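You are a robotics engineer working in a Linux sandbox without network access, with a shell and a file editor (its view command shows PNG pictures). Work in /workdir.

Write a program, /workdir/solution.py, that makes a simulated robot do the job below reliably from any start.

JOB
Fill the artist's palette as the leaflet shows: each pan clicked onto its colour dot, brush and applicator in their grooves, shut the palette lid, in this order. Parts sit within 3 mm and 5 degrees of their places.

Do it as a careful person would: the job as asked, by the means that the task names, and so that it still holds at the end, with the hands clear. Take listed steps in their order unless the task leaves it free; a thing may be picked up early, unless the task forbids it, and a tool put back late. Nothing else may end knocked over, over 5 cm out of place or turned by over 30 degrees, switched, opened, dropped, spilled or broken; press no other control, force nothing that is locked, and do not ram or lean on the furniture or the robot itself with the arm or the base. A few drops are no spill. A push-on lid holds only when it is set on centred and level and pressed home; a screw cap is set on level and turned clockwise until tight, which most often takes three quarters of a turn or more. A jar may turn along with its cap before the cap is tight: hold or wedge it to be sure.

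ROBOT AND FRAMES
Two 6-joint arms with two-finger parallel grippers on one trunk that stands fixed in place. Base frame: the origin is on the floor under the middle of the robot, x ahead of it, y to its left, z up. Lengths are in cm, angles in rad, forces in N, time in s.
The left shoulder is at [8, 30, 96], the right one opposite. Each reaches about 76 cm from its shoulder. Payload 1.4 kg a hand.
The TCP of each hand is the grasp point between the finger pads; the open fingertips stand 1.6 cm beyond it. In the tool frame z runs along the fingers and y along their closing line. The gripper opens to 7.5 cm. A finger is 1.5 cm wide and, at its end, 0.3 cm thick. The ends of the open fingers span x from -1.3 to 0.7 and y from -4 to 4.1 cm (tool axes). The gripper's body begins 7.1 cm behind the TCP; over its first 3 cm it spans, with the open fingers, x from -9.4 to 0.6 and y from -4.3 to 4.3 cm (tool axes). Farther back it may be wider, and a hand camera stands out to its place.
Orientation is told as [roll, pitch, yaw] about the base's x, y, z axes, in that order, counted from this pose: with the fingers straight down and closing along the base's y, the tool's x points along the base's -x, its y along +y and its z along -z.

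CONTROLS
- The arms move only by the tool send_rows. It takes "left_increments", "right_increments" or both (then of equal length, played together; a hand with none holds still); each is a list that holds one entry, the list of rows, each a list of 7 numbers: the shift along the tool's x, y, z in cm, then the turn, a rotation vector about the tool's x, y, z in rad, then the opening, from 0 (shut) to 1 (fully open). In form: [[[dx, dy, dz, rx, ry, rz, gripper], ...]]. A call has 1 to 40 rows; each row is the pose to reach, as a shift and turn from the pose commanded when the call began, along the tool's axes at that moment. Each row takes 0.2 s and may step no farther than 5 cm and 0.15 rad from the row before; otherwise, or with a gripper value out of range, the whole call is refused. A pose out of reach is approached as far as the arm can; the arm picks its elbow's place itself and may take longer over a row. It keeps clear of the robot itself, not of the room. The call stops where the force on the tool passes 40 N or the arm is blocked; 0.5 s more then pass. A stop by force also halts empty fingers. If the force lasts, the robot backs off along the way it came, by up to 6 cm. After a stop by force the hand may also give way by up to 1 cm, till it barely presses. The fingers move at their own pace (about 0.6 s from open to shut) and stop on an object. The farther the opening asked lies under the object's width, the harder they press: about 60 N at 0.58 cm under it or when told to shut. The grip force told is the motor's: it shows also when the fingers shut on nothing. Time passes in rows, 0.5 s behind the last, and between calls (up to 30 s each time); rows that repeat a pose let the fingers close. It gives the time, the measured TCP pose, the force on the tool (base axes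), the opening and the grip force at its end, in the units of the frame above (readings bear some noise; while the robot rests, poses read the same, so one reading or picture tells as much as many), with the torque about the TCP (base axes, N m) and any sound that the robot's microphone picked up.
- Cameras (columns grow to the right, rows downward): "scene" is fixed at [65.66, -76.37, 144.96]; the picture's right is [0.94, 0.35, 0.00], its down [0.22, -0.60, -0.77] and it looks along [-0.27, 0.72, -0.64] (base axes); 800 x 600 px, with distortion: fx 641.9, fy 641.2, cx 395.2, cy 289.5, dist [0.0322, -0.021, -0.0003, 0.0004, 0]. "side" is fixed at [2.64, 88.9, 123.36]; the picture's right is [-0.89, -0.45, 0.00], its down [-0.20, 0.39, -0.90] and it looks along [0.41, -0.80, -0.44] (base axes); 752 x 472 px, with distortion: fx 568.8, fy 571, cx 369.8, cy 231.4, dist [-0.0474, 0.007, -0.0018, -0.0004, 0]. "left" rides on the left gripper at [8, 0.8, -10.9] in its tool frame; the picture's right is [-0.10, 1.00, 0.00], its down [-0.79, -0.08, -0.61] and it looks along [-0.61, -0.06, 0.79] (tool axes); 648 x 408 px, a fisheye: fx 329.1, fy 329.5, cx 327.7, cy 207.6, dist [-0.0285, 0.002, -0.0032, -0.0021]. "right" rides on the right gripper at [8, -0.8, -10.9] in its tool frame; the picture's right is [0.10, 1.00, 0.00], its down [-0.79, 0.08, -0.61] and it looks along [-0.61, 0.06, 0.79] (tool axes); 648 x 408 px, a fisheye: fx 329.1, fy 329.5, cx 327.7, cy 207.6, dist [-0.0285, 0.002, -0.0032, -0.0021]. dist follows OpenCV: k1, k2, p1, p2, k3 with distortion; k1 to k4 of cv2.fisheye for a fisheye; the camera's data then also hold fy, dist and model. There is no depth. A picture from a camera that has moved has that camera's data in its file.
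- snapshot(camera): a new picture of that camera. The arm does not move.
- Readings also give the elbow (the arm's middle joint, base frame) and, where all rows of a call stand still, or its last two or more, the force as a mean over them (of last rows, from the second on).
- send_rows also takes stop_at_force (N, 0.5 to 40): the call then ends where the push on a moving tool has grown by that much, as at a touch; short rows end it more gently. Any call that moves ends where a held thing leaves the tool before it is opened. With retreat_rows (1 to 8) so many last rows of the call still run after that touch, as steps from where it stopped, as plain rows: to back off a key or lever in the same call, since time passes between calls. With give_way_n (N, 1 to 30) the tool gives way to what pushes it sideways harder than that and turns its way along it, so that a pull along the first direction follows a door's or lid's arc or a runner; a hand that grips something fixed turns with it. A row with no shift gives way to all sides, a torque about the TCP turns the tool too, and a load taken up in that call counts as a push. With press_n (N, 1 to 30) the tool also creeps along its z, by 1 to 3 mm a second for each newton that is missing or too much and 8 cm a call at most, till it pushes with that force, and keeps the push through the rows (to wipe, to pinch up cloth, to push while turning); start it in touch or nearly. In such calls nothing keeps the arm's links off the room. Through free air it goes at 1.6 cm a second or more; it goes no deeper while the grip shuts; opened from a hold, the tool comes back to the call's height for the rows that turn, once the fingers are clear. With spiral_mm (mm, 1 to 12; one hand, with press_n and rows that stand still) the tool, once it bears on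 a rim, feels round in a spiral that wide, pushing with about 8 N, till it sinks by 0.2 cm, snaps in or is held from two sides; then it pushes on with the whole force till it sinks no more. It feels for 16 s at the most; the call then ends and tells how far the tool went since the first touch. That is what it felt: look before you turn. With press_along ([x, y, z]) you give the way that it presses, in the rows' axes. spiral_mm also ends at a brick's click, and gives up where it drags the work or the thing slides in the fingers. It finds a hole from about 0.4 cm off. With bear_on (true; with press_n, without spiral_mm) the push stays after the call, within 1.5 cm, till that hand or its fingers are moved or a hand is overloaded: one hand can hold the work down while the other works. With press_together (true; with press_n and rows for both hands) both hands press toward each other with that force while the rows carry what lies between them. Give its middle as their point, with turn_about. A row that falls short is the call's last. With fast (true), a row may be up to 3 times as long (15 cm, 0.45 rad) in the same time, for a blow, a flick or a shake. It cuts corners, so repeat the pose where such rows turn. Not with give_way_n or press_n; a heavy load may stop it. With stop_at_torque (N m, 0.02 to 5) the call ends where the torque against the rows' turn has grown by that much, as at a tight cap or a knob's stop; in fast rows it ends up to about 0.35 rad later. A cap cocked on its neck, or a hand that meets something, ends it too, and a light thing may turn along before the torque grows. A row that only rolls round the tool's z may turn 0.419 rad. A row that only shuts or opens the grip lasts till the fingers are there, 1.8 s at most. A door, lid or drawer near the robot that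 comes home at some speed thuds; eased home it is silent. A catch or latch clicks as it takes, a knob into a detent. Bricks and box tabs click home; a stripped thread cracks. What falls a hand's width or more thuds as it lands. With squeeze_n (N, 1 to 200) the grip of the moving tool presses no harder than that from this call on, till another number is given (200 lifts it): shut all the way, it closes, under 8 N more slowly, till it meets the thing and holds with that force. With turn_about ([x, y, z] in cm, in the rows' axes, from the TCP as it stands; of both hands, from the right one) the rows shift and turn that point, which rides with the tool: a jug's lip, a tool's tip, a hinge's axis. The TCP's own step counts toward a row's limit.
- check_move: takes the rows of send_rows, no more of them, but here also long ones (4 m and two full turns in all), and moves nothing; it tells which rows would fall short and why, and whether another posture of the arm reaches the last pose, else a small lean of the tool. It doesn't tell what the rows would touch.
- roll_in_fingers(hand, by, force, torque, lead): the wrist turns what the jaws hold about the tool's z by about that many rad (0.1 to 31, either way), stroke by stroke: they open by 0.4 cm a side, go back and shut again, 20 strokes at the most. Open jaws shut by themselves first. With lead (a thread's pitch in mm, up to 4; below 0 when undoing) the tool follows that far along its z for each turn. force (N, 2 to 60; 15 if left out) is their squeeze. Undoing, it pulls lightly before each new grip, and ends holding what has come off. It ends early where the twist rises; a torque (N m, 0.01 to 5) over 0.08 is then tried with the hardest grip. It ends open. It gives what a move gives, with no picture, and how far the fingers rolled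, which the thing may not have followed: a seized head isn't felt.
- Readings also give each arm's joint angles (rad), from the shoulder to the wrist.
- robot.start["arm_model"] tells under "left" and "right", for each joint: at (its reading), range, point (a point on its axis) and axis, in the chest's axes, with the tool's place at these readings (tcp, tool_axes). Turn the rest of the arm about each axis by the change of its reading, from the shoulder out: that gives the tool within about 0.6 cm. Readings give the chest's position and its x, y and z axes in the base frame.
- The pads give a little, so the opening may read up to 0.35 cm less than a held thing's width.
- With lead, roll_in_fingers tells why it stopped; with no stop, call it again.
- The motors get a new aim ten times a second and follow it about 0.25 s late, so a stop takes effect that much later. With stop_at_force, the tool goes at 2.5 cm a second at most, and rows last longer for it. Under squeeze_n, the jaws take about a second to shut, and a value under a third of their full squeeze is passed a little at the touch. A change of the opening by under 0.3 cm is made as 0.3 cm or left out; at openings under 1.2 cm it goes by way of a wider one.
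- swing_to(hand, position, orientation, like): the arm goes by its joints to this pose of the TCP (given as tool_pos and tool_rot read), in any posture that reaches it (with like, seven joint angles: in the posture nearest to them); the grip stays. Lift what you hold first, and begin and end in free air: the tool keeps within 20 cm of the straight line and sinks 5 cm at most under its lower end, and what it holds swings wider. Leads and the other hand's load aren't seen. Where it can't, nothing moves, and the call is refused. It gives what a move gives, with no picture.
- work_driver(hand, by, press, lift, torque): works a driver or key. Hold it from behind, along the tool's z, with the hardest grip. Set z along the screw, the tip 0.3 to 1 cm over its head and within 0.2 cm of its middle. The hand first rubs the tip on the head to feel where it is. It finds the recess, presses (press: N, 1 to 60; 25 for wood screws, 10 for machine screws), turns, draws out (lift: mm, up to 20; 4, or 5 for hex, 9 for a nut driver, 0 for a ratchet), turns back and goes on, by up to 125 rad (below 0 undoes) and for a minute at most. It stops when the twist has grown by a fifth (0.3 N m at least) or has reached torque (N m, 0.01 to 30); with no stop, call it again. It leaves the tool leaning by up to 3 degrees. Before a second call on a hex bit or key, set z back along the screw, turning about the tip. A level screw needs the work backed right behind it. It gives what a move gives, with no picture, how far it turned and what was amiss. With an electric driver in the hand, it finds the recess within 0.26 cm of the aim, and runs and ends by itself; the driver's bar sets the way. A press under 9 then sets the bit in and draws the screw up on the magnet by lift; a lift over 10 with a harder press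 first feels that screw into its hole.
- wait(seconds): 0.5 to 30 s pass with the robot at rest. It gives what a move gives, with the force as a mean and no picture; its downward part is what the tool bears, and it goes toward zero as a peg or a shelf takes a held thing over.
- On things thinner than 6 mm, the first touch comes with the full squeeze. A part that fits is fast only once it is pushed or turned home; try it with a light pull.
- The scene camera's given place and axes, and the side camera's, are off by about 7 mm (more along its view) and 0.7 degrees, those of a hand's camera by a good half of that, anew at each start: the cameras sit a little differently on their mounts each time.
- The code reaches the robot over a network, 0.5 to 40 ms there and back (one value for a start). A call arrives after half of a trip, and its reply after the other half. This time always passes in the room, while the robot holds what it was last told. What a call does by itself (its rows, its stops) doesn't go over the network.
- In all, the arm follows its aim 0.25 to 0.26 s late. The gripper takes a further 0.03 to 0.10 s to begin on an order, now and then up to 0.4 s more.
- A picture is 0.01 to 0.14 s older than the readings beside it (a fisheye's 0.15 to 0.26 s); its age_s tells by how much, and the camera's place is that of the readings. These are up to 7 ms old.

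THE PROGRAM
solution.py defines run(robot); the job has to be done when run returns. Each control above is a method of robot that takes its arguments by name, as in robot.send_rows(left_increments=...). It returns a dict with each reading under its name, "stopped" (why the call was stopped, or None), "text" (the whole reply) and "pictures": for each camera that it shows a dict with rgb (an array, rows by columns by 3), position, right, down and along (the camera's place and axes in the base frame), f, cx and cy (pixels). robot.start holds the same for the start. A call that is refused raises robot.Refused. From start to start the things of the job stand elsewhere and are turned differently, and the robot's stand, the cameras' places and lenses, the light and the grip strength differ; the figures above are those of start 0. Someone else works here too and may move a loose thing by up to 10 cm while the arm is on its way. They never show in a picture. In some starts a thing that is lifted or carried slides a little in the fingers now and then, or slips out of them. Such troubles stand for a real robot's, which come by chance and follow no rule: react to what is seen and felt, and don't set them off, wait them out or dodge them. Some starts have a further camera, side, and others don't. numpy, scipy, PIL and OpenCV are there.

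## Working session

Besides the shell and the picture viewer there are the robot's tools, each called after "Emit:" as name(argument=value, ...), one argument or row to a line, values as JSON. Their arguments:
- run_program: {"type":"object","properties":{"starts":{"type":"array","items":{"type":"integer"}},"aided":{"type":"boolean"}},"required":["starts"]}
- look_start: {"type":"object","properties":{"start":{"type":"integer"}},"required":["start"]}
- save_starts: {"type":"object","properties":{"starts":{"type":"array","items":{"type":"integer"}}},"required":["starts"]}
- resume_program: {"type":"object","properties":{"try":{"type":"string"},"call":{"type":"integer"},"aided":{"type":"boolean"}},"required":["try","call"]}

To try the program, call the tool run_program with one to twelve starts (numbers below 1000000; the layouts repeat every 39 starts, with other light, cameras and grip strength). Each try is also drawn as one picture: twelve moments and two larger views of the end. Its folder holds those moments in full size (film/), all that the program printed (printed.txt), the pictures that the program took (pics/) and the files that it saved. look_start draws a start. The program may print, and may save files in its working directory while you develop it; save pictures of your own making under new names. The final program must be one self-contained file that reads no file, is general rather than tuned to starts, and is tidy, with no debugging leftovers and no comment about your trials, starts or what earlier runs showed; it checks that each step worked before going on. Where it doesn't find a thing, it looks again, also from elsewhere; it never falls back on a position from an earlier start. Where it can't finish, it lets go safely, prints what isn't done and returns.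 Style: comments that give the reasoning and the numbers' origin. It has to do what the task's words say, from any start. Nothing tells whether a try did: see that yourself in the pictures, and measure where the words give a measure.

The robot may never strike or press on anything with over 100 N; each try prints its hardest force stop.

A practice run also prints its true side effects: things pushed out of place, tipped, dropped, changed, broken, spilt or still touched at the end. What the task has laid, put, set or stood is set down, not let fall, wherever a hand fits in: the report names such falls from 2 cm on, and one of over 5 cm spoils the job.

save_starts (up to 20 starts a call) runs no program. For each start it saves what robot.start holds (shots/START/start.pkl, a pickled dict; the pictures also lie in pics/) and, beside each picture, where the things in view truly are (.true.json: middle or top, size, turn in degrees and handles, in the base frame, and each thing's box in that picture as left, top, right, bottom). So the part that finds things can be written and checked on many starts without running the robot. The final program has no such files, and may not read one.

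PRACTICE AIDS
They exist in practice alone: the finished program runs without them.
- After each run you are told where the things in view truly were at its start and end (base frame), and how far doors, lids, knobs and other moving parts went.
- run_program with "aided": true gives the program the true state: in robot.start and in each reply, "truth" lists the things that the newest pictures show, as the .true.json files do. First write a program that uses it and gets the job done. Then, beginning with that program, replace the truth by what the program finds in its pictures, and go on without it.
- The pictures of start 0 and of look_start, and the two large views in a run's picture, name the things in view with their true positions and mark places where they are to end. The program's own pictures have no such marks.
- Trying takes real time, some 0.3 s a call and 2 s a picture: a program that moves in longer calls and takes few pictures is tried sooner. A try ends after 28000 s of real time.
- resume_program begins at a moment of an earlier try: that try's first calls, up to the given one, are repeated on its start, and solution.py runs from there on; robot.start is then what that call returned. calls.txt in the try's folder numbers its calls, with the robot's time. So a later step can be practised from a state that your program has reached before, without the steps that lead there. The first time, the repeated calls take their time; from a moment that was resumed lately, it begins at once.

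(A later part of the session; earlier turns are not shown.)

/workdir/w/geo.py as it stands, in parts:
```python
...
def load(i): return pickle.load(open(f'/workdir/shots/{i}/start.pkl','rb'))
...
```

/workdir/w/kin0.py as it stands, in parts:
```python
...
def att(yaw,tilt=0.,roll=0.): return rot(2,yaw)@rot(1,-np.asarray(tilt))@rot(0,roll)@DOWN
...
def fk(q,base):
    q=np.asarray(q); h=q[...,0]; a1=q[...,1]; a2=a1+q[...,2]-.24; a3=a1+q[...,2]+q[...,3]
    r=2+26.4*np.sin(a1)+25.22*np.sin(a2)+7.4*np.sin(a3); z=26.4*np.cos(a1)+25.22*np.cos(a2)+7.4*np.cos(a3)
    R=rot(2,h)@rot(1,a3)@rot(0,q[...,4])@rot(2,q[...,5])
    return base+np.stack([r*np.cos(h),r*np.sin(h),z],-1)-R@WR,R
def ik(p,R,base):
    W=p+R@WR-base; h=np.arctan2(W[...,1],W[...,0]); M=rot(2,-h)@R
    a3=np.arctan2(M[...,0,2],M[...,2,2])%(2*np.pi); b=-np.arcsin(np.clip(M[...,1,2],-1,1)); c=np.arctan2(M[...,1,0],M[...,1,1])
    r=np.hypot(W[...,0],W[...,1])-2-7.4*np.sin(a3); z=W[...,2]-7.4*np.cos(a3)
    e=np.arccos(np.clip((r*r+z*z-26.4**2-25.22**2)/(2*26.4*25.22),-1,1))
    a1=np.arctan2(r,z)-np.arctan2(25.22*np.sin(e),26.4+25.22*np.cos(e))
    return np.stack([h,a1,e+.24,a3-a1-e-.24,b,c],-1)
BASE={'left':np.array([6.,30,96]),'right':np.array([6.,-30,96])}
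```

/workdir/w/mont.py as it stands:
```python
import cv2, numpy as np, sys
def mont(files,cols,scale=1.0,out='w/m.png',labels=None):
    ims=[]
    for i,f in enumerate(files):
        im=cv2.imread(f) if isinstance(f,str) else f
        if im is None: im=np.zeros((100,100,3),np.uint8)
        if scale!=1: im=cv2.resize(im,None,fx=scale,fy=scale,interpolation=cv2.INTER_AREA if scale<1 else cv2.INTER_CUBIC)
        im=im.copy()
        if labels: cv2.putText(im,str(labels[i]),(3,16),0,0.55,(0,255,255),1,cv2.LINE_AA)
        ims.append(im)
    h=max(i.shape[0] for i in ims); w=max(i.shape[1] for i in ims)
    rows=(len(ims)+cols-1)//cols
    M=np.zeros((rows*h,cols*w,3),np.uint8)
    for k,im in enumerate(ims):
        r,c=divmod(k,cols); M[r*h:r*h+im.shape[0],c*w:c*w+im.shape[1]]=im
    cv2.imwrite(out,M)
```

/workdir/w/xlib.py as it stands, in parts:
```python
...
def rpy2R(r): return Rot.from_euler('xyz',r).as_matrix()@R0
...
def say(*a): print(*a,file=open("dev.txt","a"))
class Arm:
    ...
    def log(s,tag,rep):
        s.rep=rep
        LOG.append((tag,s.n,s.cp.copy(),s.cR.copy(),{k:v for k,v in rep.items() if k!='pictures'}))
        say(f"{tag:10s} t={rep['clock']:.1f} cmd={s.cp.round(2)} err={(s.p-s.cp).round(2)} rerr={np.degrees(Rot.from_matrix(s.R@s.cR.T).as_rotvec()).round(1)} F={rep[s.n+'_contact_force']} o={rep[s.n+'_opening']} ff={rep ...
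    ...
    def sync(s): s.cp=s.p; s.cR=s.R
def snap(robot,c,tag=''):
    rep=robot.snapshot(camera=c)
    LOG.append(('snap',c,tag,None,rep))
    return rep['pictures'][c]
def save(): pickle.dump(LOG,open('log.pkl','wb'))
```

```bash
cd /workdir; cat runs/007_start9/dev.txt; python -c "
import sys; sys.path.insert(0,'w')
from mont import *
import glob
f=sorted(glob.glob('runs/007_start9/pics/*_side.png'))
ims=[cv2.imread(x)[60:360,200:600] for x in f]
mont(ims,4,1,labels=[x[-12:] for x in f])
"
```

```text
go         t=2.2 cmd=[ 28.  40. 100.] err=[-0.15 -0.04  0.  ] rerr=[0.3 0.1 0.3] F=[-3.4, -1.4, -2.1] o=7.5 ff=0.0 stop=None pics=[]
  q [ 12.   8. 108.  43. -20.  -0.]
go         t=3.7 cmd=[ 38.25 -17.25  93.4 ] err=[-0.09  0.2   0.17] rerr=[-0.3 -0.3 -0.2] F=[-2.8, -0.7, -0.3] o=0.0 ff=41.9 stop=None pics=[]
  q [  6.  46.  93.  -4. -45.  -0.]
go         t=5.5 cmd=[ 56.59 -13.25  83.11] err=[-0.17 -0.03  0.1 ] rerr=[-0.4  0.2  0. ] F=[-1.1, 0.0, 2.0] o=0.0 ff=41.7 stop=None pics=[]
  q [ 14.  51.  83.   1. -45.  -0.]
go         t=6.5 cmd=[56.59 -5.75 83.11] err=[ 0.5  -0.96  0.2 ] rerr=[-0.7 -0.4 -1.4] F=[-4.1, -2.2, 0.1] o=0.0 ff=41.2 stop=None pics=[]
  q [ 14.  48.  86.   1. -45.  -0.]
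a130       t=7.4 cmd=[55.44 -5.75 84.07] err=[ 0.84 -0.96 -0.17] rerr=[-0.8 -0.5 -1.7] F=[5.7, -1.0, -1.8] o=0.0 ff=41.9 stop=None pics=[]
  q [ 14.  44.  90.   1. -45.  -0.]
a122       t=8.4 cmd=[54.14 -5.75 85.36] err=[ 0.71 -0.98 -0.4 ] rerr=[-0.8 -0.1 -1.6] F=[8.1, -1.0, -1.7] o=0.0 ff=41.3 stop=None pics=[]
  q [ 15.  41.  94.   0. -45.  -0.]
a114       t=9.3 cmd=[52.66 -5.75 86.46] err=[ 0.67 -1.05 -0.57] rerr=[-1.   0.1 -1.6] F=[4.9, -1.0, -0.8] o=0.0 ff=41.0 stop=None pics=[]
  q [ 15.  37.  98.  -0. -45.  -0.]
a106       t=10.3 cmd=[51.06 -5.75 87.35] err=[ 0.56 -1.06 -0.67] rerr=[-1.2  0.  -1.7] F=[4.6, -1.2, -1.2] o=0.0 ff=42.0 stop=None pics=[]
  q [ 15.  34. 102.  -1. -45.  -0.]
a100       t=11.2 cmd=[49.78 -5.75 87.86] err=[ 0.55 -1.07 -0.75] rerr=[-1.5  0.1 -1.7] F=[3.0, -1.5, -0.3] o=0.0 ff=41.6 stop=None pics=[]
  q [ 15.  38.  96.   1. -45.  -0.]
go         t=11.9 cmd=[51.75 -5.75 87.51] err=[ 0.24 -0.51  0.11] rerr=[-0.6 -0.8 -0.8] F=[-4.8, -0.6, 0.9] o=0.0 ff=41.3 stop=None pics=[]
  q [ 16.  33. 103.  -1. -45.  -0.]
a100       t=15.6 cmd=[49.28 -5.75 87.94] err=[ 0.36 -0.41 -0.23] rerr=[-0.5  0.2 -0.6] F=[5.2, -0.5, 0.0] o=0.0 ff=41.7 stop=None pics=[]
  q [ 16.  29. 109.  -3. -45.  -0.]
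a90        t=16.7 cmd=[47.05 -5.75 88.4 ] err=[ 0.31 -0.43 -0.46] rerr=[-0.4  0.  -0.6] F=[2.3, -0.5, -1.0] o=0.0 ff=41.7 stop=None pics=[]
  q [ 17.  25. 114.  -5. -45.  -0.]
a80        t=17.9 cmd=[44.77 -5.75 88.46] err=[ 0.25 -0.2  -0.21] rerr=[-0.4  0.1 -0.5] F=[4.0, -0.3, -1.3] o=0.0 ff=41.4 stop=None pics=[]
  q [ 18.  22. 120.  -7. -45.  -0.]
a70        t=19.0 cmd=[42.51 -5.75 88.13] err=[ 0.28 -0.1  -0.2 ] rerr=[-0.3  0.1 -0.3] F=[1.8, -0.8, 0.7] o=0.0 ff=41.9 stop=None pics=[]
  q [ 17.  25. 114.  -3. -45.  -0.]
go         t=19.7 cmd=[44.86 -5.75 88.98] err=[-0.08  0.15  0.13] rerr=[ 0.1 -0.5  0.2] F=[-3.7, 0.0, 0.2] o=0.0 ff=41.9 stop=None pics=[]
  q [ 24.  27. 100.  23. -30.  -0.]
a70        t=23.4 cmd=[42.98 -4.25 88.3 ] err=[-0.01 -0.04  0.14] rerr=[ 0.2 -0.4  0.2] F=[-3.9, -2.2, -0.8] o=0.0 ff=41.3 stop=None pics=[]
  q [ 25.  24. 106.  20. -30.  -0.]
a60        t=24.5 cmd=[40.78 -4.25 87.66] err=[ 0.19 -0.05 -0.09] rerr=[-0.1  0.1 -0.2] F=[3.4, 0.7, 0.1] o=0.0 ff=42.0 stop=None pics=[]
  q [ 27.  22. 112.  16. -30.  -0.]
a50        t=25.6 cmd=[38.73 -4.25 86.64] err=[ 0.03 -0.12 -0.14] rerr=[-0.   0.2 -0.3] F=[5.7, 1.8, 0.2] o=0.0 ff=41.7 stop=None pics=[]
  q [ 28.  21. 117.  12. -30.  -0.]
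a40        t=26.7 cmd=[36.88 -4.25 85.29] err=[ 0.06 -0.02 -0.12] rerr=[-0.1  0.3 -0.2] F=[2.2, 0.4, 0.6] o=0.0 ff=41.2 stop=None pics=[]
{'heard': 'thud'}
  q [ 29.  21. 122.   7. -30.  -0.]
a30        t=27.8 cmd=[35.29 -4.25 83.63] err=[0.11 0.01 0.02] rerr=[-0.   0.1 -0.3] F=[-2.7, -0.3, -0.2] o=0.0 ff=41.4 stop=None pics=[]
  q [ 32.  25. 104.  31. -20.  -0.]
go         t=28.8 cmd=[36.79 -4.25 86.23] err=[-0.12 -0.03  0.11] rerr=[0.2 0.  0. ] F=[-3.4, -2.6, -1.1] o=0.0 ff=41.5 stop=None pics=[]
  q [48. 39. 85. 51.  0.  0.]
a22        t=33.3 cmd=[32.62 -0.25 83.43] err=[ 0.   -0.02  0.12] rerr=[ 0.6 -0.  -0. ] F=[-1.2, -1.9, -0.7] o=0.0 ff=41.7 stop=None pics=[]
  q [49. 39. 89. 46.  0.  0.]
a14        t=34.4 cmd=[31.62 -0.25 81.55] err=[0.18 0.07 0.26] rerr=[ 0.5 -0.2 -0.3] F=[2.9, 2.4, 0.1] o=0.0 ff=41.6 stop=None pics=[]
  q [50. 40. 92. 43.  0.  0.]
a8         t=35.3 cmd=[31.06 -0.25 80.06] err=[0.07 0.03 0.3 ] rerr=[ 0.3  0.  -0.4] F=[0.5, 1.1, 0.4] o=0.0 ff=41.9 stop=None pics=[]
  q [49. 37. 86. 52.  0.  0.]
go         t=36.2 cmd=[31.67 -0.25 84.42] err=[-0.25 -0.01 -0.36] rerr=[-0.3  0.5  0.4] F=[-1.4, -0.7, -2.7] o=0.0 ff=41.8 stop=None pics=[]
  q [56. 50. 73. 57.  0.  0.]
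go         t=37.2 cmd=[29.05  4.75 80.4 ] err=[-0.02 -0.11  0.07] rerr=[ 0.1  0.1 -0.1] F=[-3.6, -6.5, -0.3] o=0.0 ff=41.8 stop=None pics=[]
press      t=39.7 cmd=[29.05  4.75 80.4 ] err=[ 0.04  0.09 -2.17] rerr=[ 0.2  0.  -0.1] F=[-0.3, -0.1, 10.5] o=0.0 ff=41.5 stop=None pics=[]
clock: 39.7
left_tool_pos: [27.84, 40.0, 100.05]
left_tool_rot: [0.005, 0.002, 0.007]
left_contact_force: [-0.1, -0.6, -0.9]
left_mean force: [-0.49, -0.34, -0.23]
left_torque: [0.02, 0.06, 0.05]
left_opening: 7.5
left_finger_force: 0.0
left_joint angles: [-0.363, 0.035, 0.0, 1.709, 1.396, 1.576, -0.356]
left_elbow: [8.7, 30.99, 122.41]
right_tool_pos: [29.09, 4.84, 78.23]
right_tool_rot: [0.002, -0.002, 0.983]
right_contact_force: [-0.3, -0.1, 10.5]
right_mean force: [-0.09, -0.46, 6.41]
right_torque: [-0.03, 0.04, 0.02]
right_opening: 0.0
right_finger_force: 41.5
right_joint angles: [0.984, 0.915, 0.0, 1.299, 0.927, 1.569, 0.002]
right_elbow: [18.69, -10.91, 112.09]
right joints allow a turn about the tool's z of: [2.094, -2.094]
chest position: [-0.02, -0.0, 96.0]
chest axes: [[1.0, 0.0, 0.0001], [0.0, 1.0, 0.0], [-0.0001, 0.0, 1.0]]
  q [56. 48. 69. 64.  0.  0.]
go         t=40.6 cmd=[29.05  4.75 84.4 ] err=[-0.19 -0.35 -3.27] rerr=[-0.8  0.7 -0.1] F=[-0.9, -0.4, -1.9] o=0.0 ff=41.4 stop=None pics=[]
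```

View /workdir/w/m.png

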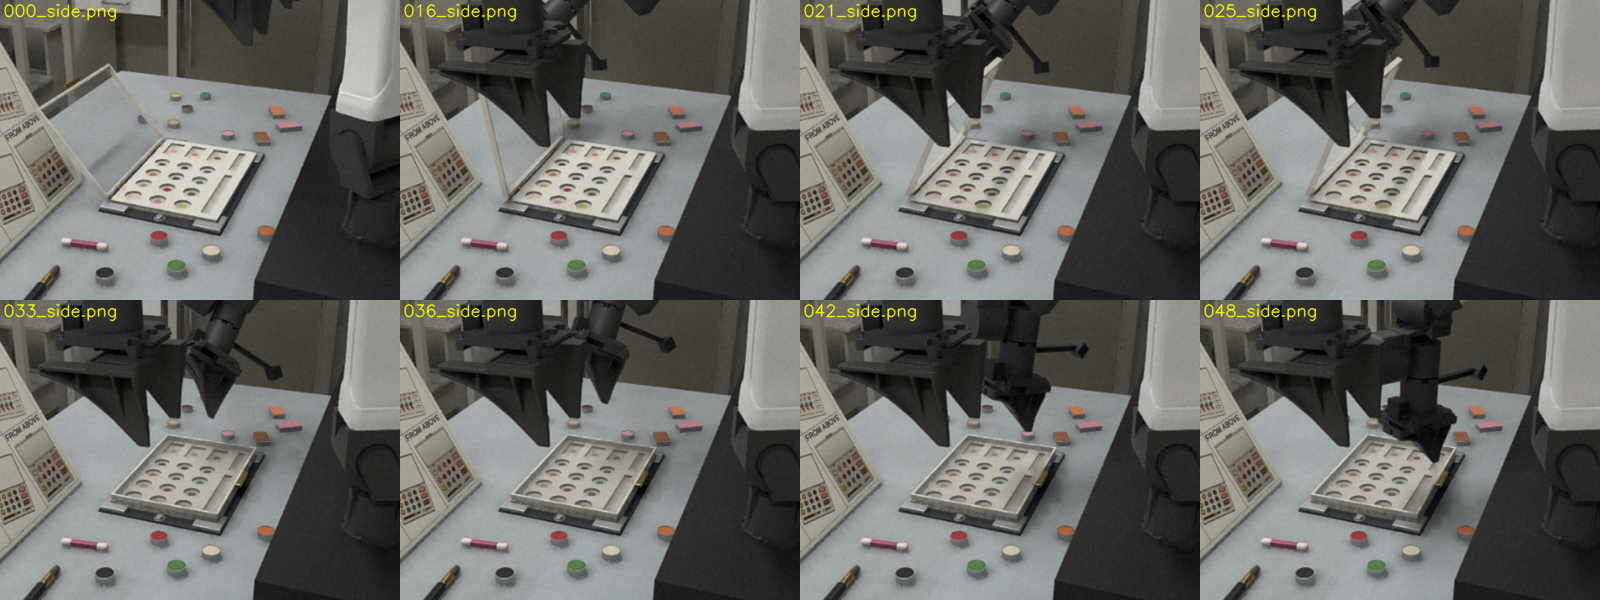

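```bash
cd /workdir; cat > w/dead.py <<'E'
import sys; sys.path.insert(0,'w')
from xlib import *; from kin0 import *
import matplotlib; matplotlib.use('Agg'); import matplotlib.pyplot as plt
fig,ax=plt.subplots(2,3,figsize=(16,9)); ax=ax.ravel()
for run,col in (('005_start0','r'),('005_start9','g'),('005_start22','b')):
    L=pickle.load(open(f'runs/{run}/log.pkl','rb'))
    for n,m in (('left','o'),('right','x')):
        E=[e for e in L if e[0]!='snap' and e[1]==n]
        q=np.array([ik(np.array(e[4][n+'_tool_pos']),rpy2R(e[4][n+'_tool_rot']),BASE[n]) for e in E]); qc=np.array([ik(e[2],e[3],BASE[n]) for e in E])
        d=qc[1:]-q[:-1]; er=(q-qc)[1:]
        for j in range(6): ax[j].plot(np.degrees(d[:,j]),np.degrees(er[:,j]),m+col,ms=4); ax[j].set_xscale('symlog'); ax[j].set_ylim(-1.5,1.5); ax[j].grid(True); ax[j].set_title(str(j))
plt.tight_layout(); plt.savefig('w/m.png',dpi=90)
print(E[3][4]['text'])
E
python w/dead.py; head -c 900 shots/9/pics/000_scene.true.json
```

```text
{"time_s": 0.0, "things": [{"name": "palette brush", "centre": [44.2, 41.5, 74.6], "size": [13.0, 1.2, 1.2], "yaw": -87.0, "tilt": 0, "foot_top_z": [74.0, 75.2], "box": [573, 227, 627, 264]}, {"name": "shadow applicator", "centre": [43.8, 29.0, 74.5], "size": [7.0, 1.1, 1.0], "yaw": 8.0, "tilt": 0, "foot_top_z": [74.0, 75.0], "box": [529, 262, 562, 289]}, {"name": "cream eye shadow pan", "centre": [26.3, 24.7, 74.5], "size": [2.6, 2.6, 1.1], "yaw": -86.0, "tilt": 0, "foot_top_z": [74.0, 75.1], "box": [459, 214, 473, 228]}, {"name": "beige eye shadow pan", "centre": [47.5, -16.6, 74.5], "size": [2.6, 2.6, 1.1], "yaw": -114.0, "tilt": 0, "foot_top_z": [74.0, 75.1], "box": [322, 418, 341, 437]}, {"name": "orange eye shadow pan", "centre": [20.3, 17.2, 74.5], "size": [2.6, 2.6, 1.1], "yaw": -58.0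, "tilt": 0, "foot_top_z": [74.0, 75.1], "box": [408, 211, 422, 225]}, {"name": "brown eye shadowTraceback (most recent call last):
  File "/workdir/w/dead.py", line 3, in <module>
    import matplotlib; matplotlib.use('Agg'); import matplotlib.pyplot as plt
    ^^^^^^^^^^^^^^^^^
ModuleNotFoundError: No module named 'matplotlib'
```

View /workdir/w/m.png

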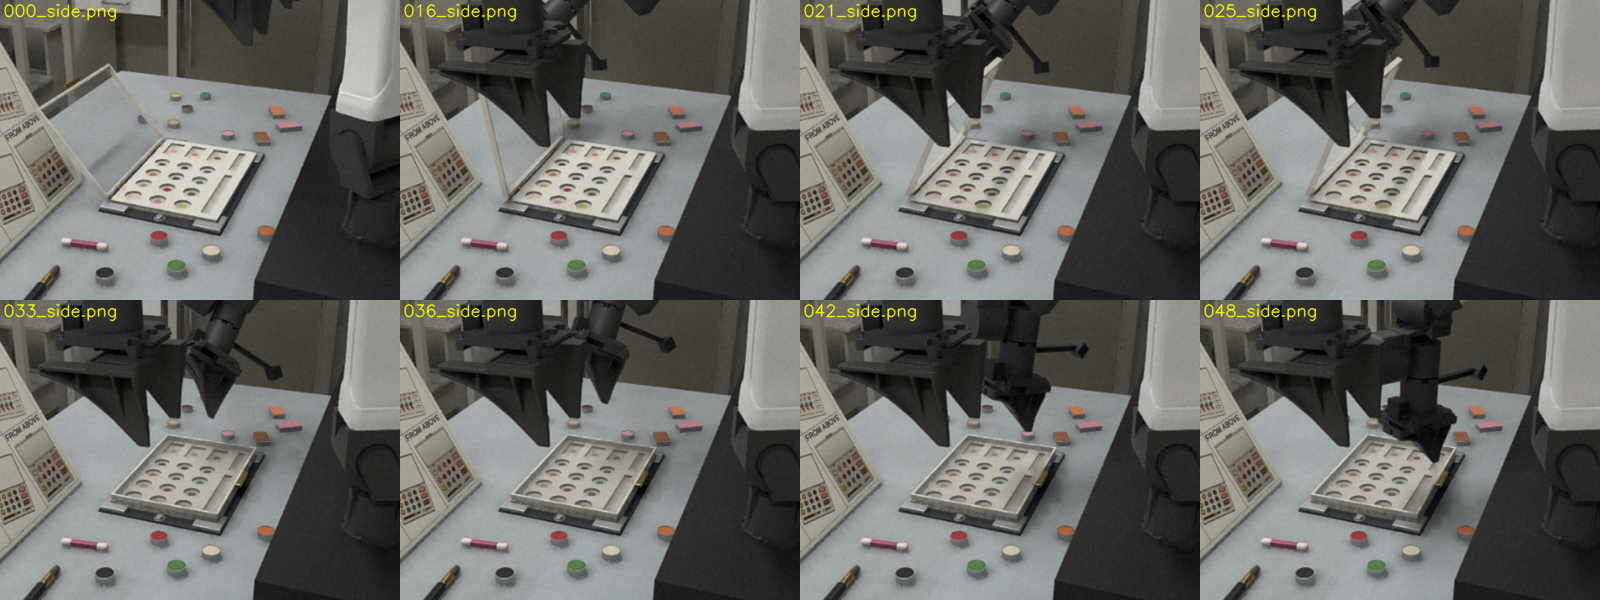

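```bash
cd /workdir; cat >> w/mont.py <<'E'
def plot(series,xl,yl,title='',w=420,h=300):
    im=np.full((h,w,3),255,np.uint8); f=lambda x,y:(int((x-xl[0])/(xl[1]-xl[0])*w),int(h-(y-yl[0])/(yl[1]-yl[0])*h))
    cv2.line(im,f(xl[0],0),f(xl[1],0),(180,180,180)); cv2.line(im,f(0,yl[0]),f(0,yl[1]),(180,180,180))
    C=[(0,0,220),(0,160,0),(220,0,0),(0,160,220),(200,0,200),(160,160,0),(0,0,0)]
    for k,(x,y) in enumerate(series):
        for a,b in zip(x,y):
            if np.isfinite(a+b): cv2.circle(im,f(a,np.clip(b,*yl)),2,C[k%7],-1)
    cv2.putText(im,f'{title} x{xl} y{yl}',(3,14),0,.45,(0,0,0),1,cv2.LINE_AA); cv2.rectangle(im,(0,0),(w-1,h-1),(0,0,0)); return im
E
cat > w/dead.py <<'E'
import sys; sys.path.insert(0,'w')
from xlib import *; from kin0 import *; from mont import *
S=[[] for j in range(6)]
for run in ('005_start0','005_start9','005_start22'):
    L=pickle.load(open(f'runs/{run}/log.pkl','rb'))
    for n,m in (('left','o'),('right','x')):
        E=[e for e in L if e[0]!='snap' and e[1]==n]
        q=np.array([ik(np.array(e[4][n+'_tool_pos']),rpy2R(e[4][n+'_tool_rot']),BASE[n]) for e in E]); qc=np.array([ik(e[2],e[3],BASE[n]) for e in E])
        d=qc[1:]-q[:-1]; er=(q-qc)[1:]
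        for j in range(6): S[j].append((np.arcsinh(np.degrees(d[:,j])),np.degrees(er[:,j])))
mont([plot(S[j],(-5,5),(-1,1),str(j)) for j in range(6)],3)
print(E[3][4]['text'])
E
python w/dead.py
```

```text
clock: 123.6
left_tool_pos: [29.97, 38.01, 98.93]
left_tool_rot: [0.004, 0.004, 0.004]
left_contact_force: [0.2, 0.0, -1.1]
left_mean force: [-0.32, -0.38, -0.84]
left_torque: [0.02, -0.01, 0.04]
left_opening: 7.5
left_finger_force: 0.1
left_joint angles: [-0.272, 0.089, 0.0, 1.698, 1.36, 1.576, -0.271]
left_elbow: [10.19, 31.21, 122.32]
right_tool_pos: [42.06, 1.31, 86.66]
right_tool_rot: [0.002, -0.36, -0.391]
right_contact_force: [-0.7, -2.8, 0.4]
right_mean force: [-3.16, -3.49, -0.4]
right_torque: [0.03, 0.01, 0.01]
right_opening: 7.49
right_finger_force: 0.0
right_joint angles: [0.749, 0.792, 0.0, 1.155, 1.037, 1.895, 1.114]
right_elbow: [21.19, -15.8, 114.52]
right joints allow a turn about the tool's z of: [0.873, -3.316]
chest position: [-0.01, -0.0, 95.99]
chest axes: [[1.0, 0.0, 0.0], [0.0, 1.0, 0.0], [0.0, 0.0, 1.0]]
```

View /workdir/w/m.png

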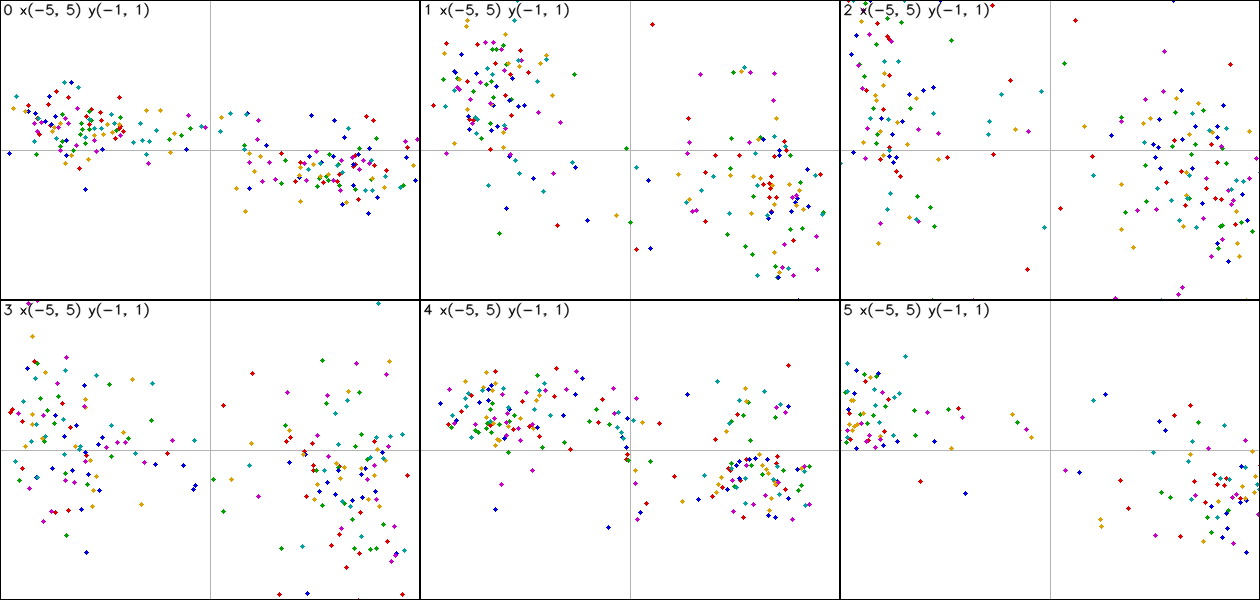

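```bash
cd /workdir; cat > w/x6.py <<'E'
def run(robot):
    o=np.array([38.25,14.75,75.4]); off=np.radians([0.22,1.96,-1.82,1.96,-1.31,1.98]); B=BASE['left']
    L=Arm(robot,'left'); Rr=Arm(robot,'right')
    Rr.go([28,-40,100],att(0.))
    def true(): return fk(ik(L.p,L.R,B)+off,B)
    def go(p,R,**k):
        p2,R2=fk(ik(np.array(p,float),R,B)-off,B); rep=L.go(p2,R2,**k)
        if rep.get('heard'): say('HEARD',rep['heard'])
        return rep
    R=att(0.)
    go([38,15,85],R,g=.6)
    for ax in range(3):
        out=[]; p0=L.cp.copy()
        for d in [.1,.2,.3,.4,.6,.8,.7,.6,.5,.4,.3,.2,.1,0]:
            p=p0.copy(); p[ax]+=d; L.go(p,tag='_'); out.append(f'{d}:{(L.p-p0).round(2)}')
        say('AX',ax,' '.join(out))
    for k in range(4):
        rep=robot.wait(seconds=1); L.log('wait',rep)
    def fine(p,R,n=3):
        p=np.array(p,float); c=p.copy()
        for i in range(n):
            go(c,R,step=1); e=p-true()[0]; say('   e',e.round(2))
            if np.abs(e).max()<.06: break
            c+=e
    def tr():
        rep=robot.snapshot(camera='scene')
        say([(t['name'][:6],t['centre'],t['tilt']) for t in rep['truth'] if t['name'][:3] in('red','gre','cre')] if isinstance(rep['truth'],list) else rep['truth'])
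    for name,pan,well,d in (('red',[34.4,24.0],[0,-4.2],[0,0]),('green',[29.5,29.8],[-4.2,-4.2],[0.15,.15]),('cream',[26.3,24.7],[0,0],[-.1,.25])):
        go([*pan,81],R,g=.62); snap(robot,'left')
        go([*pan,77.2],R); fine([*pan,76.1],R); snap(robot,'left')
        L.go(g=0,hold=4,squeeze_n=25,tag='grip'); snap(robot,'left')
        go([*pan,80],R); w=o[:2]+well+d
        go([*w,80],R); snap(robot,'left'); fine([*w,77.9],R); snap(robot,'left')
        z0=L.p.copy(); c0=L.cp.copy()
        rep=L.go(press_n=15,spiral_mm=4,n=2,tag='spiral'); say('   moved',(L.p-z0).round(2),true()[0].round(2),{k:v for k,v in rep.items() if k not in robot.start and k!='truth'}); say(rep['text'][-500:])
        snap(robot,'left'); tr()
        L.go(g=.5,hold=2,tag='open'); snap(robot,'left')
        L.go(L.cp+[0,0,6],tag='up'); say('  cmd offset',(L.p-L.cp).round(2)); snap(robot,'left'); tr()
        L.sync()
    save()
E
cat w/xlib.py w/kin0.py w/x6.py > solution.py
```

```text
(no output)
```

Emit:
run_program(
  starts=[9],
  aided=true,
)

```text
start 9: the program ran to its end; ended at 136 s after 117 calls; force stops 0; side effects: none; picture: runs/008_start9/film.png
truly, at the start (base frame, cm): palette brush middle [44.2, 41.5, 74.6], turned -87.0 degrees; shadow applicator middle [43.8, 29.0, 74.5], turned 8.0 degrees; cream eye shadow pan middle [26.3, 24.7, 74.5], turned -86.0 degrees; beige eye shadow pan middle [47.5, -16.6, 74.5], turned -114.0 degrees; orange eye shadow pan middle [20.3, 17.2, 74.5], turned -58.0 degrees; brown eye shadow pan middle [47.7, -25.8, 74.5], turned 41.0 degrees; pink eye shadow pan middle [35.4, -15.0, 74.5], turned 91.0 degrees; red eye shadow pan middle [34.4, 24.0, 74.5], turned 73.0 degrees; purple eye shadow pan middle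 [54.3, -17.0, 74.5], turned -99.0 degrees; black eye shadow pan middle [37.7, 34.7, 74.5], turned 146.0 degrees; yellow eye shadow pan middle [52.7, -31.9, 74.5], turned -19.0 degrees; green eye shadow pan middle [29.5, 29.8, 74.5], turned 16.0 degrees; teal eye shadow pan middle [46.5, -34.7, 74.5], turned -127.0 degrees; blue eye shadow pan middle [21.6, 41.1, 74.5], turned -132.0 degrees; pink blusher pan middle [24.9, -23.6, 74.5], turned 34.0 degrees; orange blusher pan middle [28.9, -30.6, 74.5], turned 114.0 degrees
truly, at the end (base frame, cm): palette brush middle [44.2, 41.5, 74.6], turned -87.0 degrees; shadow applicator middle [43.8, 29.0, 74.5], turned 8.0 degrees; cream eye shadow pan middle [38.4, 14.9, 75.4], turned -85.0 degrees; beige eye shadow pan middle [47.5, -16.6, 74.5], turned -114.0 degrees; orange eye shadow pan middle [20.3, 17.2, 74.5], turned -58.0 degrees; brown eye shadow pan middle [47.7, -25.8, 74.5], turned 41.0 degrees; pink eye shadow pan middle [35.4, -15.0, 74.5], turned 91.0 degrees; red eye shadow pan middle [38.4, 10.7, 75.6], turned 78.0 degrees; purple eye shadow pan middle [54.3, -17.0, 74.5], turned -99.0 degrees; black eye shadow pan middle [37.7, 34.7, 74.5], turned 146.0 degrees; yellow eye shadow pan middle [52.7, -31.9, 74.5], turned -19.0 degrees; green eye shadow pan middle [34.2, 10.7, 75.6], turned 12.0 degrees; teal eye shadow pan middle [46.5, -34.7, 74.5], turned -127.0 degrees; blue eye shadow pan middle [21.6, 41.1, 74.5], turned -132.0 degrees; pink blusher pan middle [24.9, -23.6, 74.5], turned 34.0 degrees; orange blusher pan middle [28.9, -30.6, 74.5], turned 114.0 degrees
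```

```bash
cd /workdir; grep -v '^_ ' runs/008_start9/dev.txt | grep -v '^right\|^chest\|^left_' | sed 's/stop=None pics=\[\]//' | cut -c1-420
```

```text
go         t=2.2 cmd=[ 28. -40. 100.] err=[-0.09  0.03  0.04] rerr=[-0.1  0.3 -0.1] F=[-3.3, 1.2, -2.2] o=7.5 ff=0.1 
go         t=3.9 cmd=[37.92 14.32 85.44] err=[-0.38  0.08  0.01] rerr=[-0.1  0.1  0. ] F=[-4.6, 1.8, 0.2] o=4.49 ff=0.0 
AX 0 0.1:[-0.15 -0.01 -0.01] 0.2:[-0.01  0.02  0.04] 0.3:[ 0.17 -0.06  0.01] 0.4:[ 0.28 -0.09  0.05] 0.6:[ 0.43 -0.06  0.03] 0.8:[ 0.77 -0.09  0.  ] 0.7:[ 0.75 -0.12  0.02] 0.6:[ 0.74 -0.17  0.03] 0.5:[ 0.6  -0.12 -0.06] 0.4:[ 0.39 -0.08 -0.18] 0.3:[ 0.24 -0.03 -0.22] 0.2:[ 0.26 -0.   -0.17] 0.1:[ 0.1   0.01 -0.21] 0:[-0.05  0.08 -0.13]
AX 1 0.1:[-0.09  0.16 -0.21] 0.2:[-0.09  0.24 -0.2 ] 0.3:[-0.13  0.27 -0.24] 0.4:[-0.16  0.34 -0.24] 0.6:[-0.13  0.59 -0.18] 0.8:[-0.09  0.68 -0.19] 0.7:[-0.09  0.68 -0.18] 0.6:[-0.15  0.59 -0.15] 0.5:[-0.14  0.59 -0.17] 0.4:[-0.15  0.55 -0.18] 0.3:[-0.17  0.51 -0.19] 0.2:[-0.1   0.37 -0.13] 0.1:[-0.16  0.27 -0.1 ] 0:[-0.04  0.17 -0.06]
AX 2 0.1:[-0.01  0.19  0.05] 0.2:[-0.05  0.13  0.15] 0.3:[-0.03  0.13  0.15] 0.4:[-0.01  0.12  0.28] 0.6:[-0.04  0.12  0.42] 0.8:[-0.11  0.17  0.55] 0.7:[-0.09  0.13  0.54] 0.6:[-0.09  0.1   0.53] 0.5:[-0.04  0.08  0.53] 0.4:[0.02 0.07 0.51] 0.3:[0.07 0.04 0.46] 0.2:[0.13 0.02 0.4 ] 0.1:[0.09 0.06 0.27] 0:[0.08 0.06 0.28]
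wait       t=35.6 cmd=[37.92 14.32 85.44] err=[0.08 0.06 0.27] rerr=[-0.1 -0.2  0. ] F=[0.5, 0.1, 0.7] o=4.49 ff=0.1 
wait       t=37.1 cmd=[37.92 14.32 85.44] err=[0.08 0.04 0.18] rerr=[-0.1 -0.1  0.1] F=[-1.4, 0.4, 0.3] o=4.49 ff=0.0 
wait       t=38.6 cmd=[37.92 14.32 85.44] err=[0.08 0.04 0.18] rerr=[-0.1 -0.1  0.1] F=[-0.1, 0.2, 1.2] o=4.49 ff=0.1 
wait       t=40.1 cmd=[37.92 14.32 85.44] err=[0.08 0.04 0.18] rerr=[-0.1 -0.1  0.1] F=[-0.2, 0.1, 0.8] o=4.49 ff=0.0 
go         t=41.2 cmd=[34.4  23.35 81.3 ] err=[ 0.17 -0.13 -0.21] rerr=[0.1 0.3 0.1] F=[3.7, -0.3, -1.1] o=4.49 ff=0.0 
go         t=42.0 cmd=[34.44 23.34 77.57] err=[ 0.3  -0.08  0.09] rerr=[ 0.  -0.1 -0. ] F=[-0.6, 0.1, 0.9] o=4.49 ff=0.1 
go         t=42.9 cmd=[34.46 23.34 76.49] err=[ 0.23 -0.06  0.17] rerr=[ 0.1 -0.2  0.1] F=[0.0, 0.9, 1.0] o=4.49 ff=0.0 
   e [-0.23  0.06 -0.17]
go         t=43.6 cmd=[34.23 23.39 76.32] err=[ 0.14 -0.07  0.11] rerr=[ 0.1  0.1 -0. ] F=[1.3, 0.0, 0.5] o=4.49 ff=0.1 
   e [0.09 0.02 0.06]
go         t=44.3 cmd=[34.32 23.41 76.38] err=[ 0.04 -0.06  0.05] rerr=[0.1 0.1 0.1] F=[0.3, 0.1, 0.9] o=4.49 ff=0.1 
   e [ 0.1  -0.01  0.06]
grip       t=46.9 cmd=[34.32 23.41 76.38] err=[ 0.05 -0.08  0.05] rerr=[0.1 0.1 0.1] F=[-0.4, -0.4, 0.4] o=2.46 ff=26.5 
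go         t=47.6 cmd=[34.41 23.35 80.32] err=[-0.06 -0.04 -0.24] rerr=[ 0.1  0.3 -0. ] F=[-0.4, -0.3, -1.3] o=2.46 ff=26.6 
go         t=49.0 cmd=[38.19  9.84 80.56] err=[ 0.01 -0.18  0.19] rerr=[-0.2 -0.3  0.1] F=[-3.7, 2.1, -0.1] o=2.46 ff=26.6 
go         t=50.1 cmd=[38.21  9.82 78.49] err=[ 0.06 -0.27  0.34] rerr=[-0.1 -0.2  0. ] F=[1.0, -0.9, 1.3] o=2.46 ff=26.4 
   e [-0.06  0.28 -0.34]
go         t=50.8 cmd=[38.16 10.1  78.15] err=[-0.04 -0.29  0.27] rerr=[-0.1 -0.1  0.1] F=[0.6, -1.2, -0.2] o=2.46 ff=26.4 
   e [0.09 0.02 0.07]
go         t=51.5 cmd=[38.25 10.11 78.22] err=[-0.14 -0.18  0.12] rerr=[-0.1  0.1  0.1] F=[-2.1, 1.3, 1.0] o=2.46 ff=26.1 
   e [ 0.1  -0.11  0.15]
spiral     t=69.3 cmd=[38.25 10.11 78.22] err=[-0.01 -0.06 -0.67] rerr=[-1.6  0.2 -0.1] F=[-2.4, 2.1, 9.7] o=2.46 ff=26.6 
   moved [ 0.13  0.12 -0.79] [38.26 10.78 76.93] {'left_mean force': [-0.87, 1.53, 9.75], 'right_mean force': [-0.72, 0.52, -0.34], "left joints allow a turn about the tool's z of": [2.618, -1.571], 'the left tool went since the first touch': [-0.05, 0.08, -0.26]}
.002, -0.002]
left joints allow a turn about the tool's z of: [2.618, -1.571]
the left tool went since the first touch: [-0.05, 0.08, -0.26]
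[('cream ', [26.3, 24.7, 74.5], 0), ('red ey', [38.3, 10.4, 75.9], 6), ('green ', [29.5, 29.8, 74.5], 0)]
open       t=71.1 cmd=[38.25 10.11 78.22] err=[-0.07 -0.15 -0.51] rerr=[-1.6  0.3 -0.3] F=[0.6, 1.0, 0.5] o=3.77 ff=0.0 
up         t=72.0 cmd=[38.25 10.11 84.22] err=[-0.01  0.53 -3.19] rerr=[-0.2  0.3 -0.3] F=[-0.8, -0.2, -1.5] o=3.77 ff=0.2 
  cmd offset [-0.01  0.53 -3.19]
[('cream ', [26.3, 24.7, 74.5], 0), ('red ey', [38.3, 10.6, 75.6], 0), ('green ', [29.5, 29.8, 74.5], 0)]
go         t=73.8 cmd=[29.54 29.18 81.13] err=[ 0.05 -0.01  0.42] rerr=[ 0.1 -0.2  0.4] F=[4.5, 0.1, -1.1] o=4.66 ff=0.0 
go         t=74.5 cmd=[29.58 29.18 77.42] err=[ 0.12 -0.05  0.62] rerr=[ 0.1 -0.6  0.4] F=[-0.2, -0.1, 1.3] o=4.66 ff=0.0 
go         t=75.4 cmd=[29.6  29.18 76.35] err=[0.13 0.06 0.55] rerr=[ 0.1 -0.5  0.4] F=[-0.4, -0.8, 0.8] o=4.66 ff=0.1 
   e [-0.14 -0.06 -0.56]
go         t=76.2 cmd=[29.46 29.11 75.8 ] err=[0.15 0.1  0.51] rerr=[ 0.1 -0.5  0.4] F=[0.7, -0.1, 0.4] o=4.66 ff=0.1 
   e [-0.01 -0.03  0.04]
grip       t=78.9 cmd=[29.46 29.11 75.8 ] err=[0.04 0.14 0.47] rerr=[ 0.3 -0.4  0.3] F=[-0.1, 0.1, 1.3] o=2.46 ff=21.0 
go         t=79.8 cmd=[29.55 29.18 80.15] err=[-0.15  0.06  0.21] rerr=[ 0.3 -0.1  0.4] F=[-0.8, -0.5, -2.3] o=2.46 ff=21.1 
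go         t=81.4 cmd=[34.07 10.03 80.48] err=[0.25 0.05 0.35] rerr=[ 0.1 -0.7  0.4] F=[-3.4, 2.7, 0.6] o=2.46 ff=21.0 
go         t=82.5 cmd=[34.09 10.02 78.42] err=[ 0.31 -0.02  0.55] rerr=[ 0.1 -0.5  0.4] F=[3.3, -1.3, 0.2] o=2.46 ff=21.0 
   e [-0.31  0.02 -0.56]
go         t=83.2 cmd=[33.78 10.04 77.86] err=[0.2  0.04 0.47] rerr=[ 0.1 -0.3  0.4] F=[0.4, 0.2, 0.9] o=2.46 ff=20.9 
   e [ 0.11 -0.06  0.08]
go         t=83.9 cmd=[33.89  9.98 77.95] err=[0.02 0.13 0.27] rerr=[ 0.4 -0.1  0.3] F=[-0.4, 1.5, 0.2] o=2.46 ff=21.6 
   e [ 0.18 -0.09  0.19]
spiral     t=102.1 cmd=[33.89  9.98 77.95] err=[ 0.13 -0.06 -0.76] rerr=[-0.5  0.9  0.2] F=[2.2, -0.7, 10.2] o=2.45 ff=21.0 
   moved [ 0.11 -0.19 -1.03] [34.11 10.61 76.65] {'left_mean force': [-0.77, 0.83, 9.63], 'right_mean force': [-0.49, 0.29, -0.13], "left joints allow a turn about the tool's z of": [2.793, -1.396], 'the left tool went since the first touch': [0.03, -0.01, -0.11]}
 -0.002]
left joints allow a turn about the tool's z of: [2.793, -1.396]
the left tool went since the first touch: [0.03, -0.01, -0.11]
[('cream ', [26.3, 24.7, 74.5], 0), ('red ey', [38.4, 10.6, 75.6], 0), ('green ', [34.2, 10.6, 75.6], 1)]
open       t=103.5 cmd=[33.89  9.98 77.95] err=[ 0.26 -0.3  -0.84] rerr=[-1.4  0.8  0.2] F=[0.0, -0.6, 9.1] o=3.75 ff=0.1 
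up         t=104.4 cmd=[33.89  9.98 83.95] err=[ 0.07  0.27 -2.81] rerr=[-0.2  0.6  0.4] F=[1.5, -1.6, -1.8] o=3.75 ff=0.1 
  cmd offset [ 0.07  0.27 -2.81]
[('cream ', [26.3, 24.7, 74.5], 0), ('red ey', [38.4, 10.6, 75.6], 0), ('green ', [34.1, 10.6, 75.6], 0)]
go         t=105.8 cmd=[26.23 24.09 81.08] err=[ 0.53 -0.14  0.16] rerr=[ 0.4 -0.5 -0. ] F=[3.8, -0.8, -0.4] o=4.65 ff=0.0 
go         t=106.5 cmd=[26.26 24.09 77.38] err=[ 0.61 -0.16  0.35] rerr=[ 0.3 -1.2  0. ] F=[1.0, -0.5, 1.8] o=4.65 ff=0.0 
go         t=107.4 cmd=[26.28 24.08 76.31] err=[ 0.48 -0.15  0.36] rerr=[ 0.3 -1.1 -0. ] F=[0.1, -0.2, 2.1] o=4.65 ff=0.1 
   e [-0.49  0.15 -0.36]
go         t=108.2 cmd=[25.79 24.23 75.96] err=[ 0.43 -0.14  0.33] rerr=[ 0.3 -0.8 -0.1] F=[0.6, -0.3, 0.4] o=4.65 ff=0.0 
   e [ 0.05 -0.01  0.02]
grip       t=110.9 cmd=[25.79 24.23 75.96] err=[ 0.35 -0.14  0.25] rerr=[ 0.4 -1.  -0.1] F=[0.1, -0.3, 0.2] o=2.46 ff=21.4 
go         t=111.8 cmd=[26.24 24.09 80.1 ] err=[ 0.16  0.02 -0.03] rerr=[ 0.4 -0.6 -0. ] F=[-0.5, -0.3, -1.2] o=2.46 ff=21.5 
go         t=113.2 cmd=[38.12 14.3  80.5 ] err=[0.21 0.05 0.44] rerr=[ 0.2 -1.3  0. ] F=[-5.5, 2.1, 0.3] o=2.46 ff=21.6 
go         t=114.3 cmd=[38.14 14.29 78.43] err=[ 0.35 -0.11  0.52] rerr=[ 0.2 -1.2  0.1] F=[-0.2, -0.6, 1.0] o=2.46 ff=21.4 
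   e [-0.36  0.11 -0.52]
go         t=115.0 cmd=[37.79 14.41 77.91] err=[ 0.38 -0.14  0.5 ] rerr=[ 0.2 -1.3 -0. ] F=[1.3, -0.5, 1.2] o=2.46 ff=21.0 
   e [-0.03  0.02  0.02]
spiral     t=133.2 cmd=[37.79 14.41 77.91] err=[ 0.47 -0.11 -0.92] rerr=[-0.2 -1.2 -0.9] F=[0.2, -0.2, 10.8] o=2.46 ff=21.5 
   moved [ 0.09  0.03 -1.42] [38.26 15.01 76.43] {'left_mean force': [-0.33, 0.72, 9.58], 'right_mean force': [-0.32, 0.16, -0.1], "left joints allow a turn about the tool's z of": [2.618, -1.571], 'the left tool went since the first touch': [-0.04, -0.05, 0.0]}
.002]
left joints allow a turn about the tool's z of: [2.618, -1.571]
the left tool went since the first touch: [-0.04, -0.05, 0.0]
[('cream ', [38.4, 14.7, 75.5], 1), ('red ey', [38.4, 10.6, 75.6], 0), ('green ', [34.1, 10.6, 75.6], 0)]
open       t=134.5 cmd=[37.79 14.41 77.91] err=[ 0.46 -0.43 -0.89] rerr=[-0.7 -1.4 -1.1] F=[0.4, -0.4, 11.0] o=3.75 ff=0.1 
up         t=135.5 cmd=[37.79 14.41 83.91] err=[-0.18  0.05 -3.25] rerr=[-0.1 -0.1 -0.4] F=[-0.8, 0.8, -0.6] o=3.77 ff=0.0 
  cmd offset [-0.18  0.05 -3.25]
[('cream ', [38.4, 14.9, 75.4], 0), ('red ey', [38.4, 10.7, 75.6], 0), ('green ', [34.2, 10.7, 75.6], 0)]
```

```bash
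cd /workdir; python -c "
import sys; sys.path.insert(0,'w')
from mont import *
import glob
f=sorted(glob.glob('runs/008_start9/pics/*_left.png'))[1:]
ims=[cv2.imread(x)[40:290,190:490] for x in f]
mont(ims,8,.8,labels=[x[-12:] for x in f])
"
```

```text
(no output)
```

View /workdir/w/m.png

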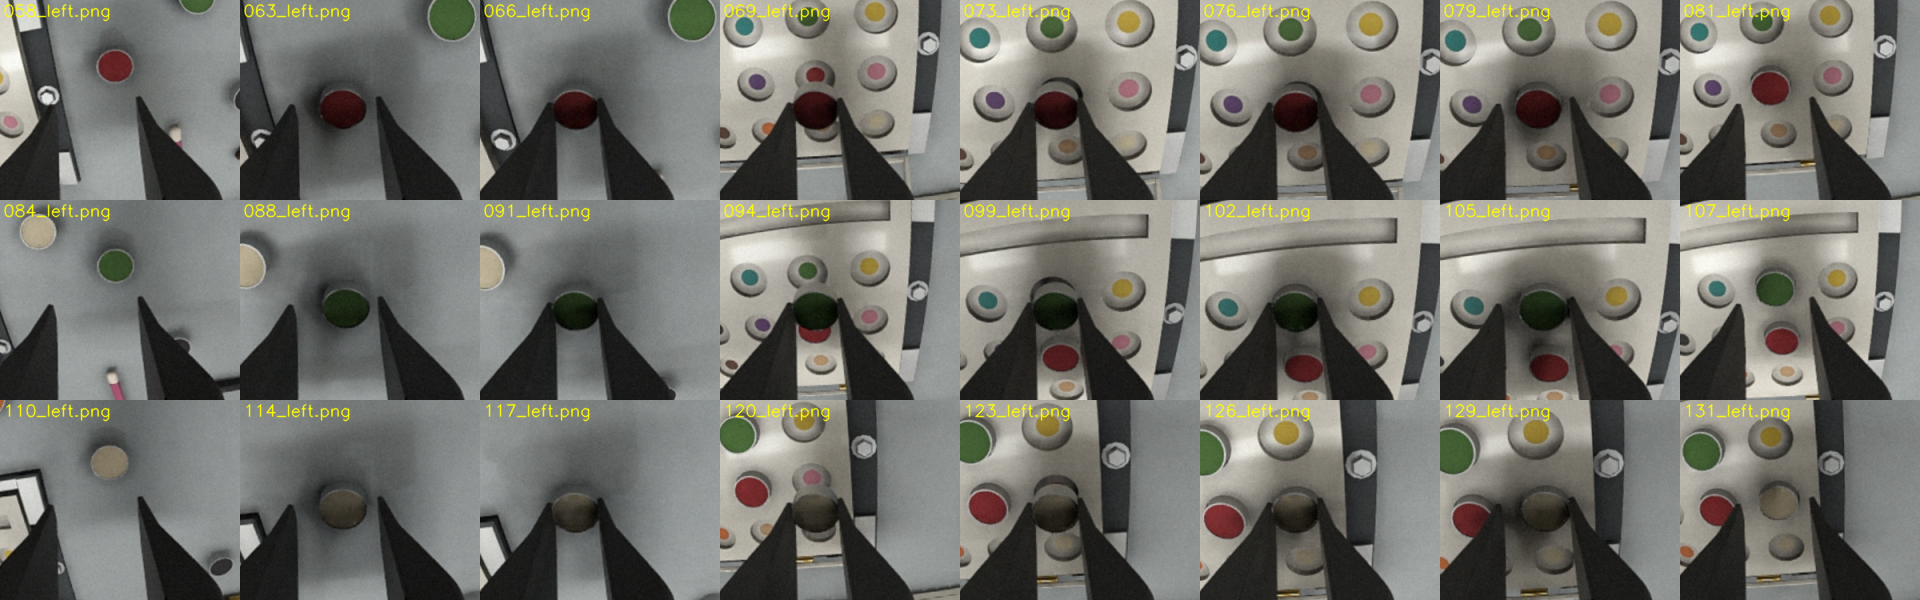

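```bash
cd /workdir; tail -5 runs/008_start9/calls.txt | cut -c1-200; cat > w/x7.py <<'E'
def run(robot):
    o=np.array([38.25,14.75,75.4]); off=np.radians([0.22,1.96,-1.82,1.96,-1.31,1.98]); B=BASE['left']
    robot.start=robot.wait(seconds=.5)
    L=Arm(robot,'left')
    def true(): return fk(ik(L.p,L.R,B)+off,B)
    def go(p,R,**k):
        p2,R2=fk(ik(np.array(p,float),R,B)-off,B); rep=L.go(p2,R2,**k)
        if rep.get('heard'): say('HEARD',rep['heard'])
        return rep
    R=att(0.)
    def tr():
        rep=robot.snapshot(camera='scene')
        say([(t['name'][:6],t['centre'],t['tilt'],t['foot_top_z']) for t in rep['truth'] if t['name'][:3] in('red','gre','cre')])
    for w in ([38.4,10.7],[34.2,10.7],[38.4,14.9]):
        go([*w,81],R,g=0); go([*w,78.2],R)
        for dz in np.arange(0,9,1.):
            go([*w,77.5-dz],R,step=1,tag='push'); say('    true',true()[0].round(2))
            if dz%2==0: tr()
        go([*w,81],R,step=2); tr(); snap(robot,'left')
    save()
E
cat w/xlib.py w/kin0.py w/x7.py > solution.py
```

```text
113 134.5 s send_rows
114 134.6 s snapshot
115 135.5 s send_rows
116 135.5 s snapshot
117 135.5 s snapshot
```

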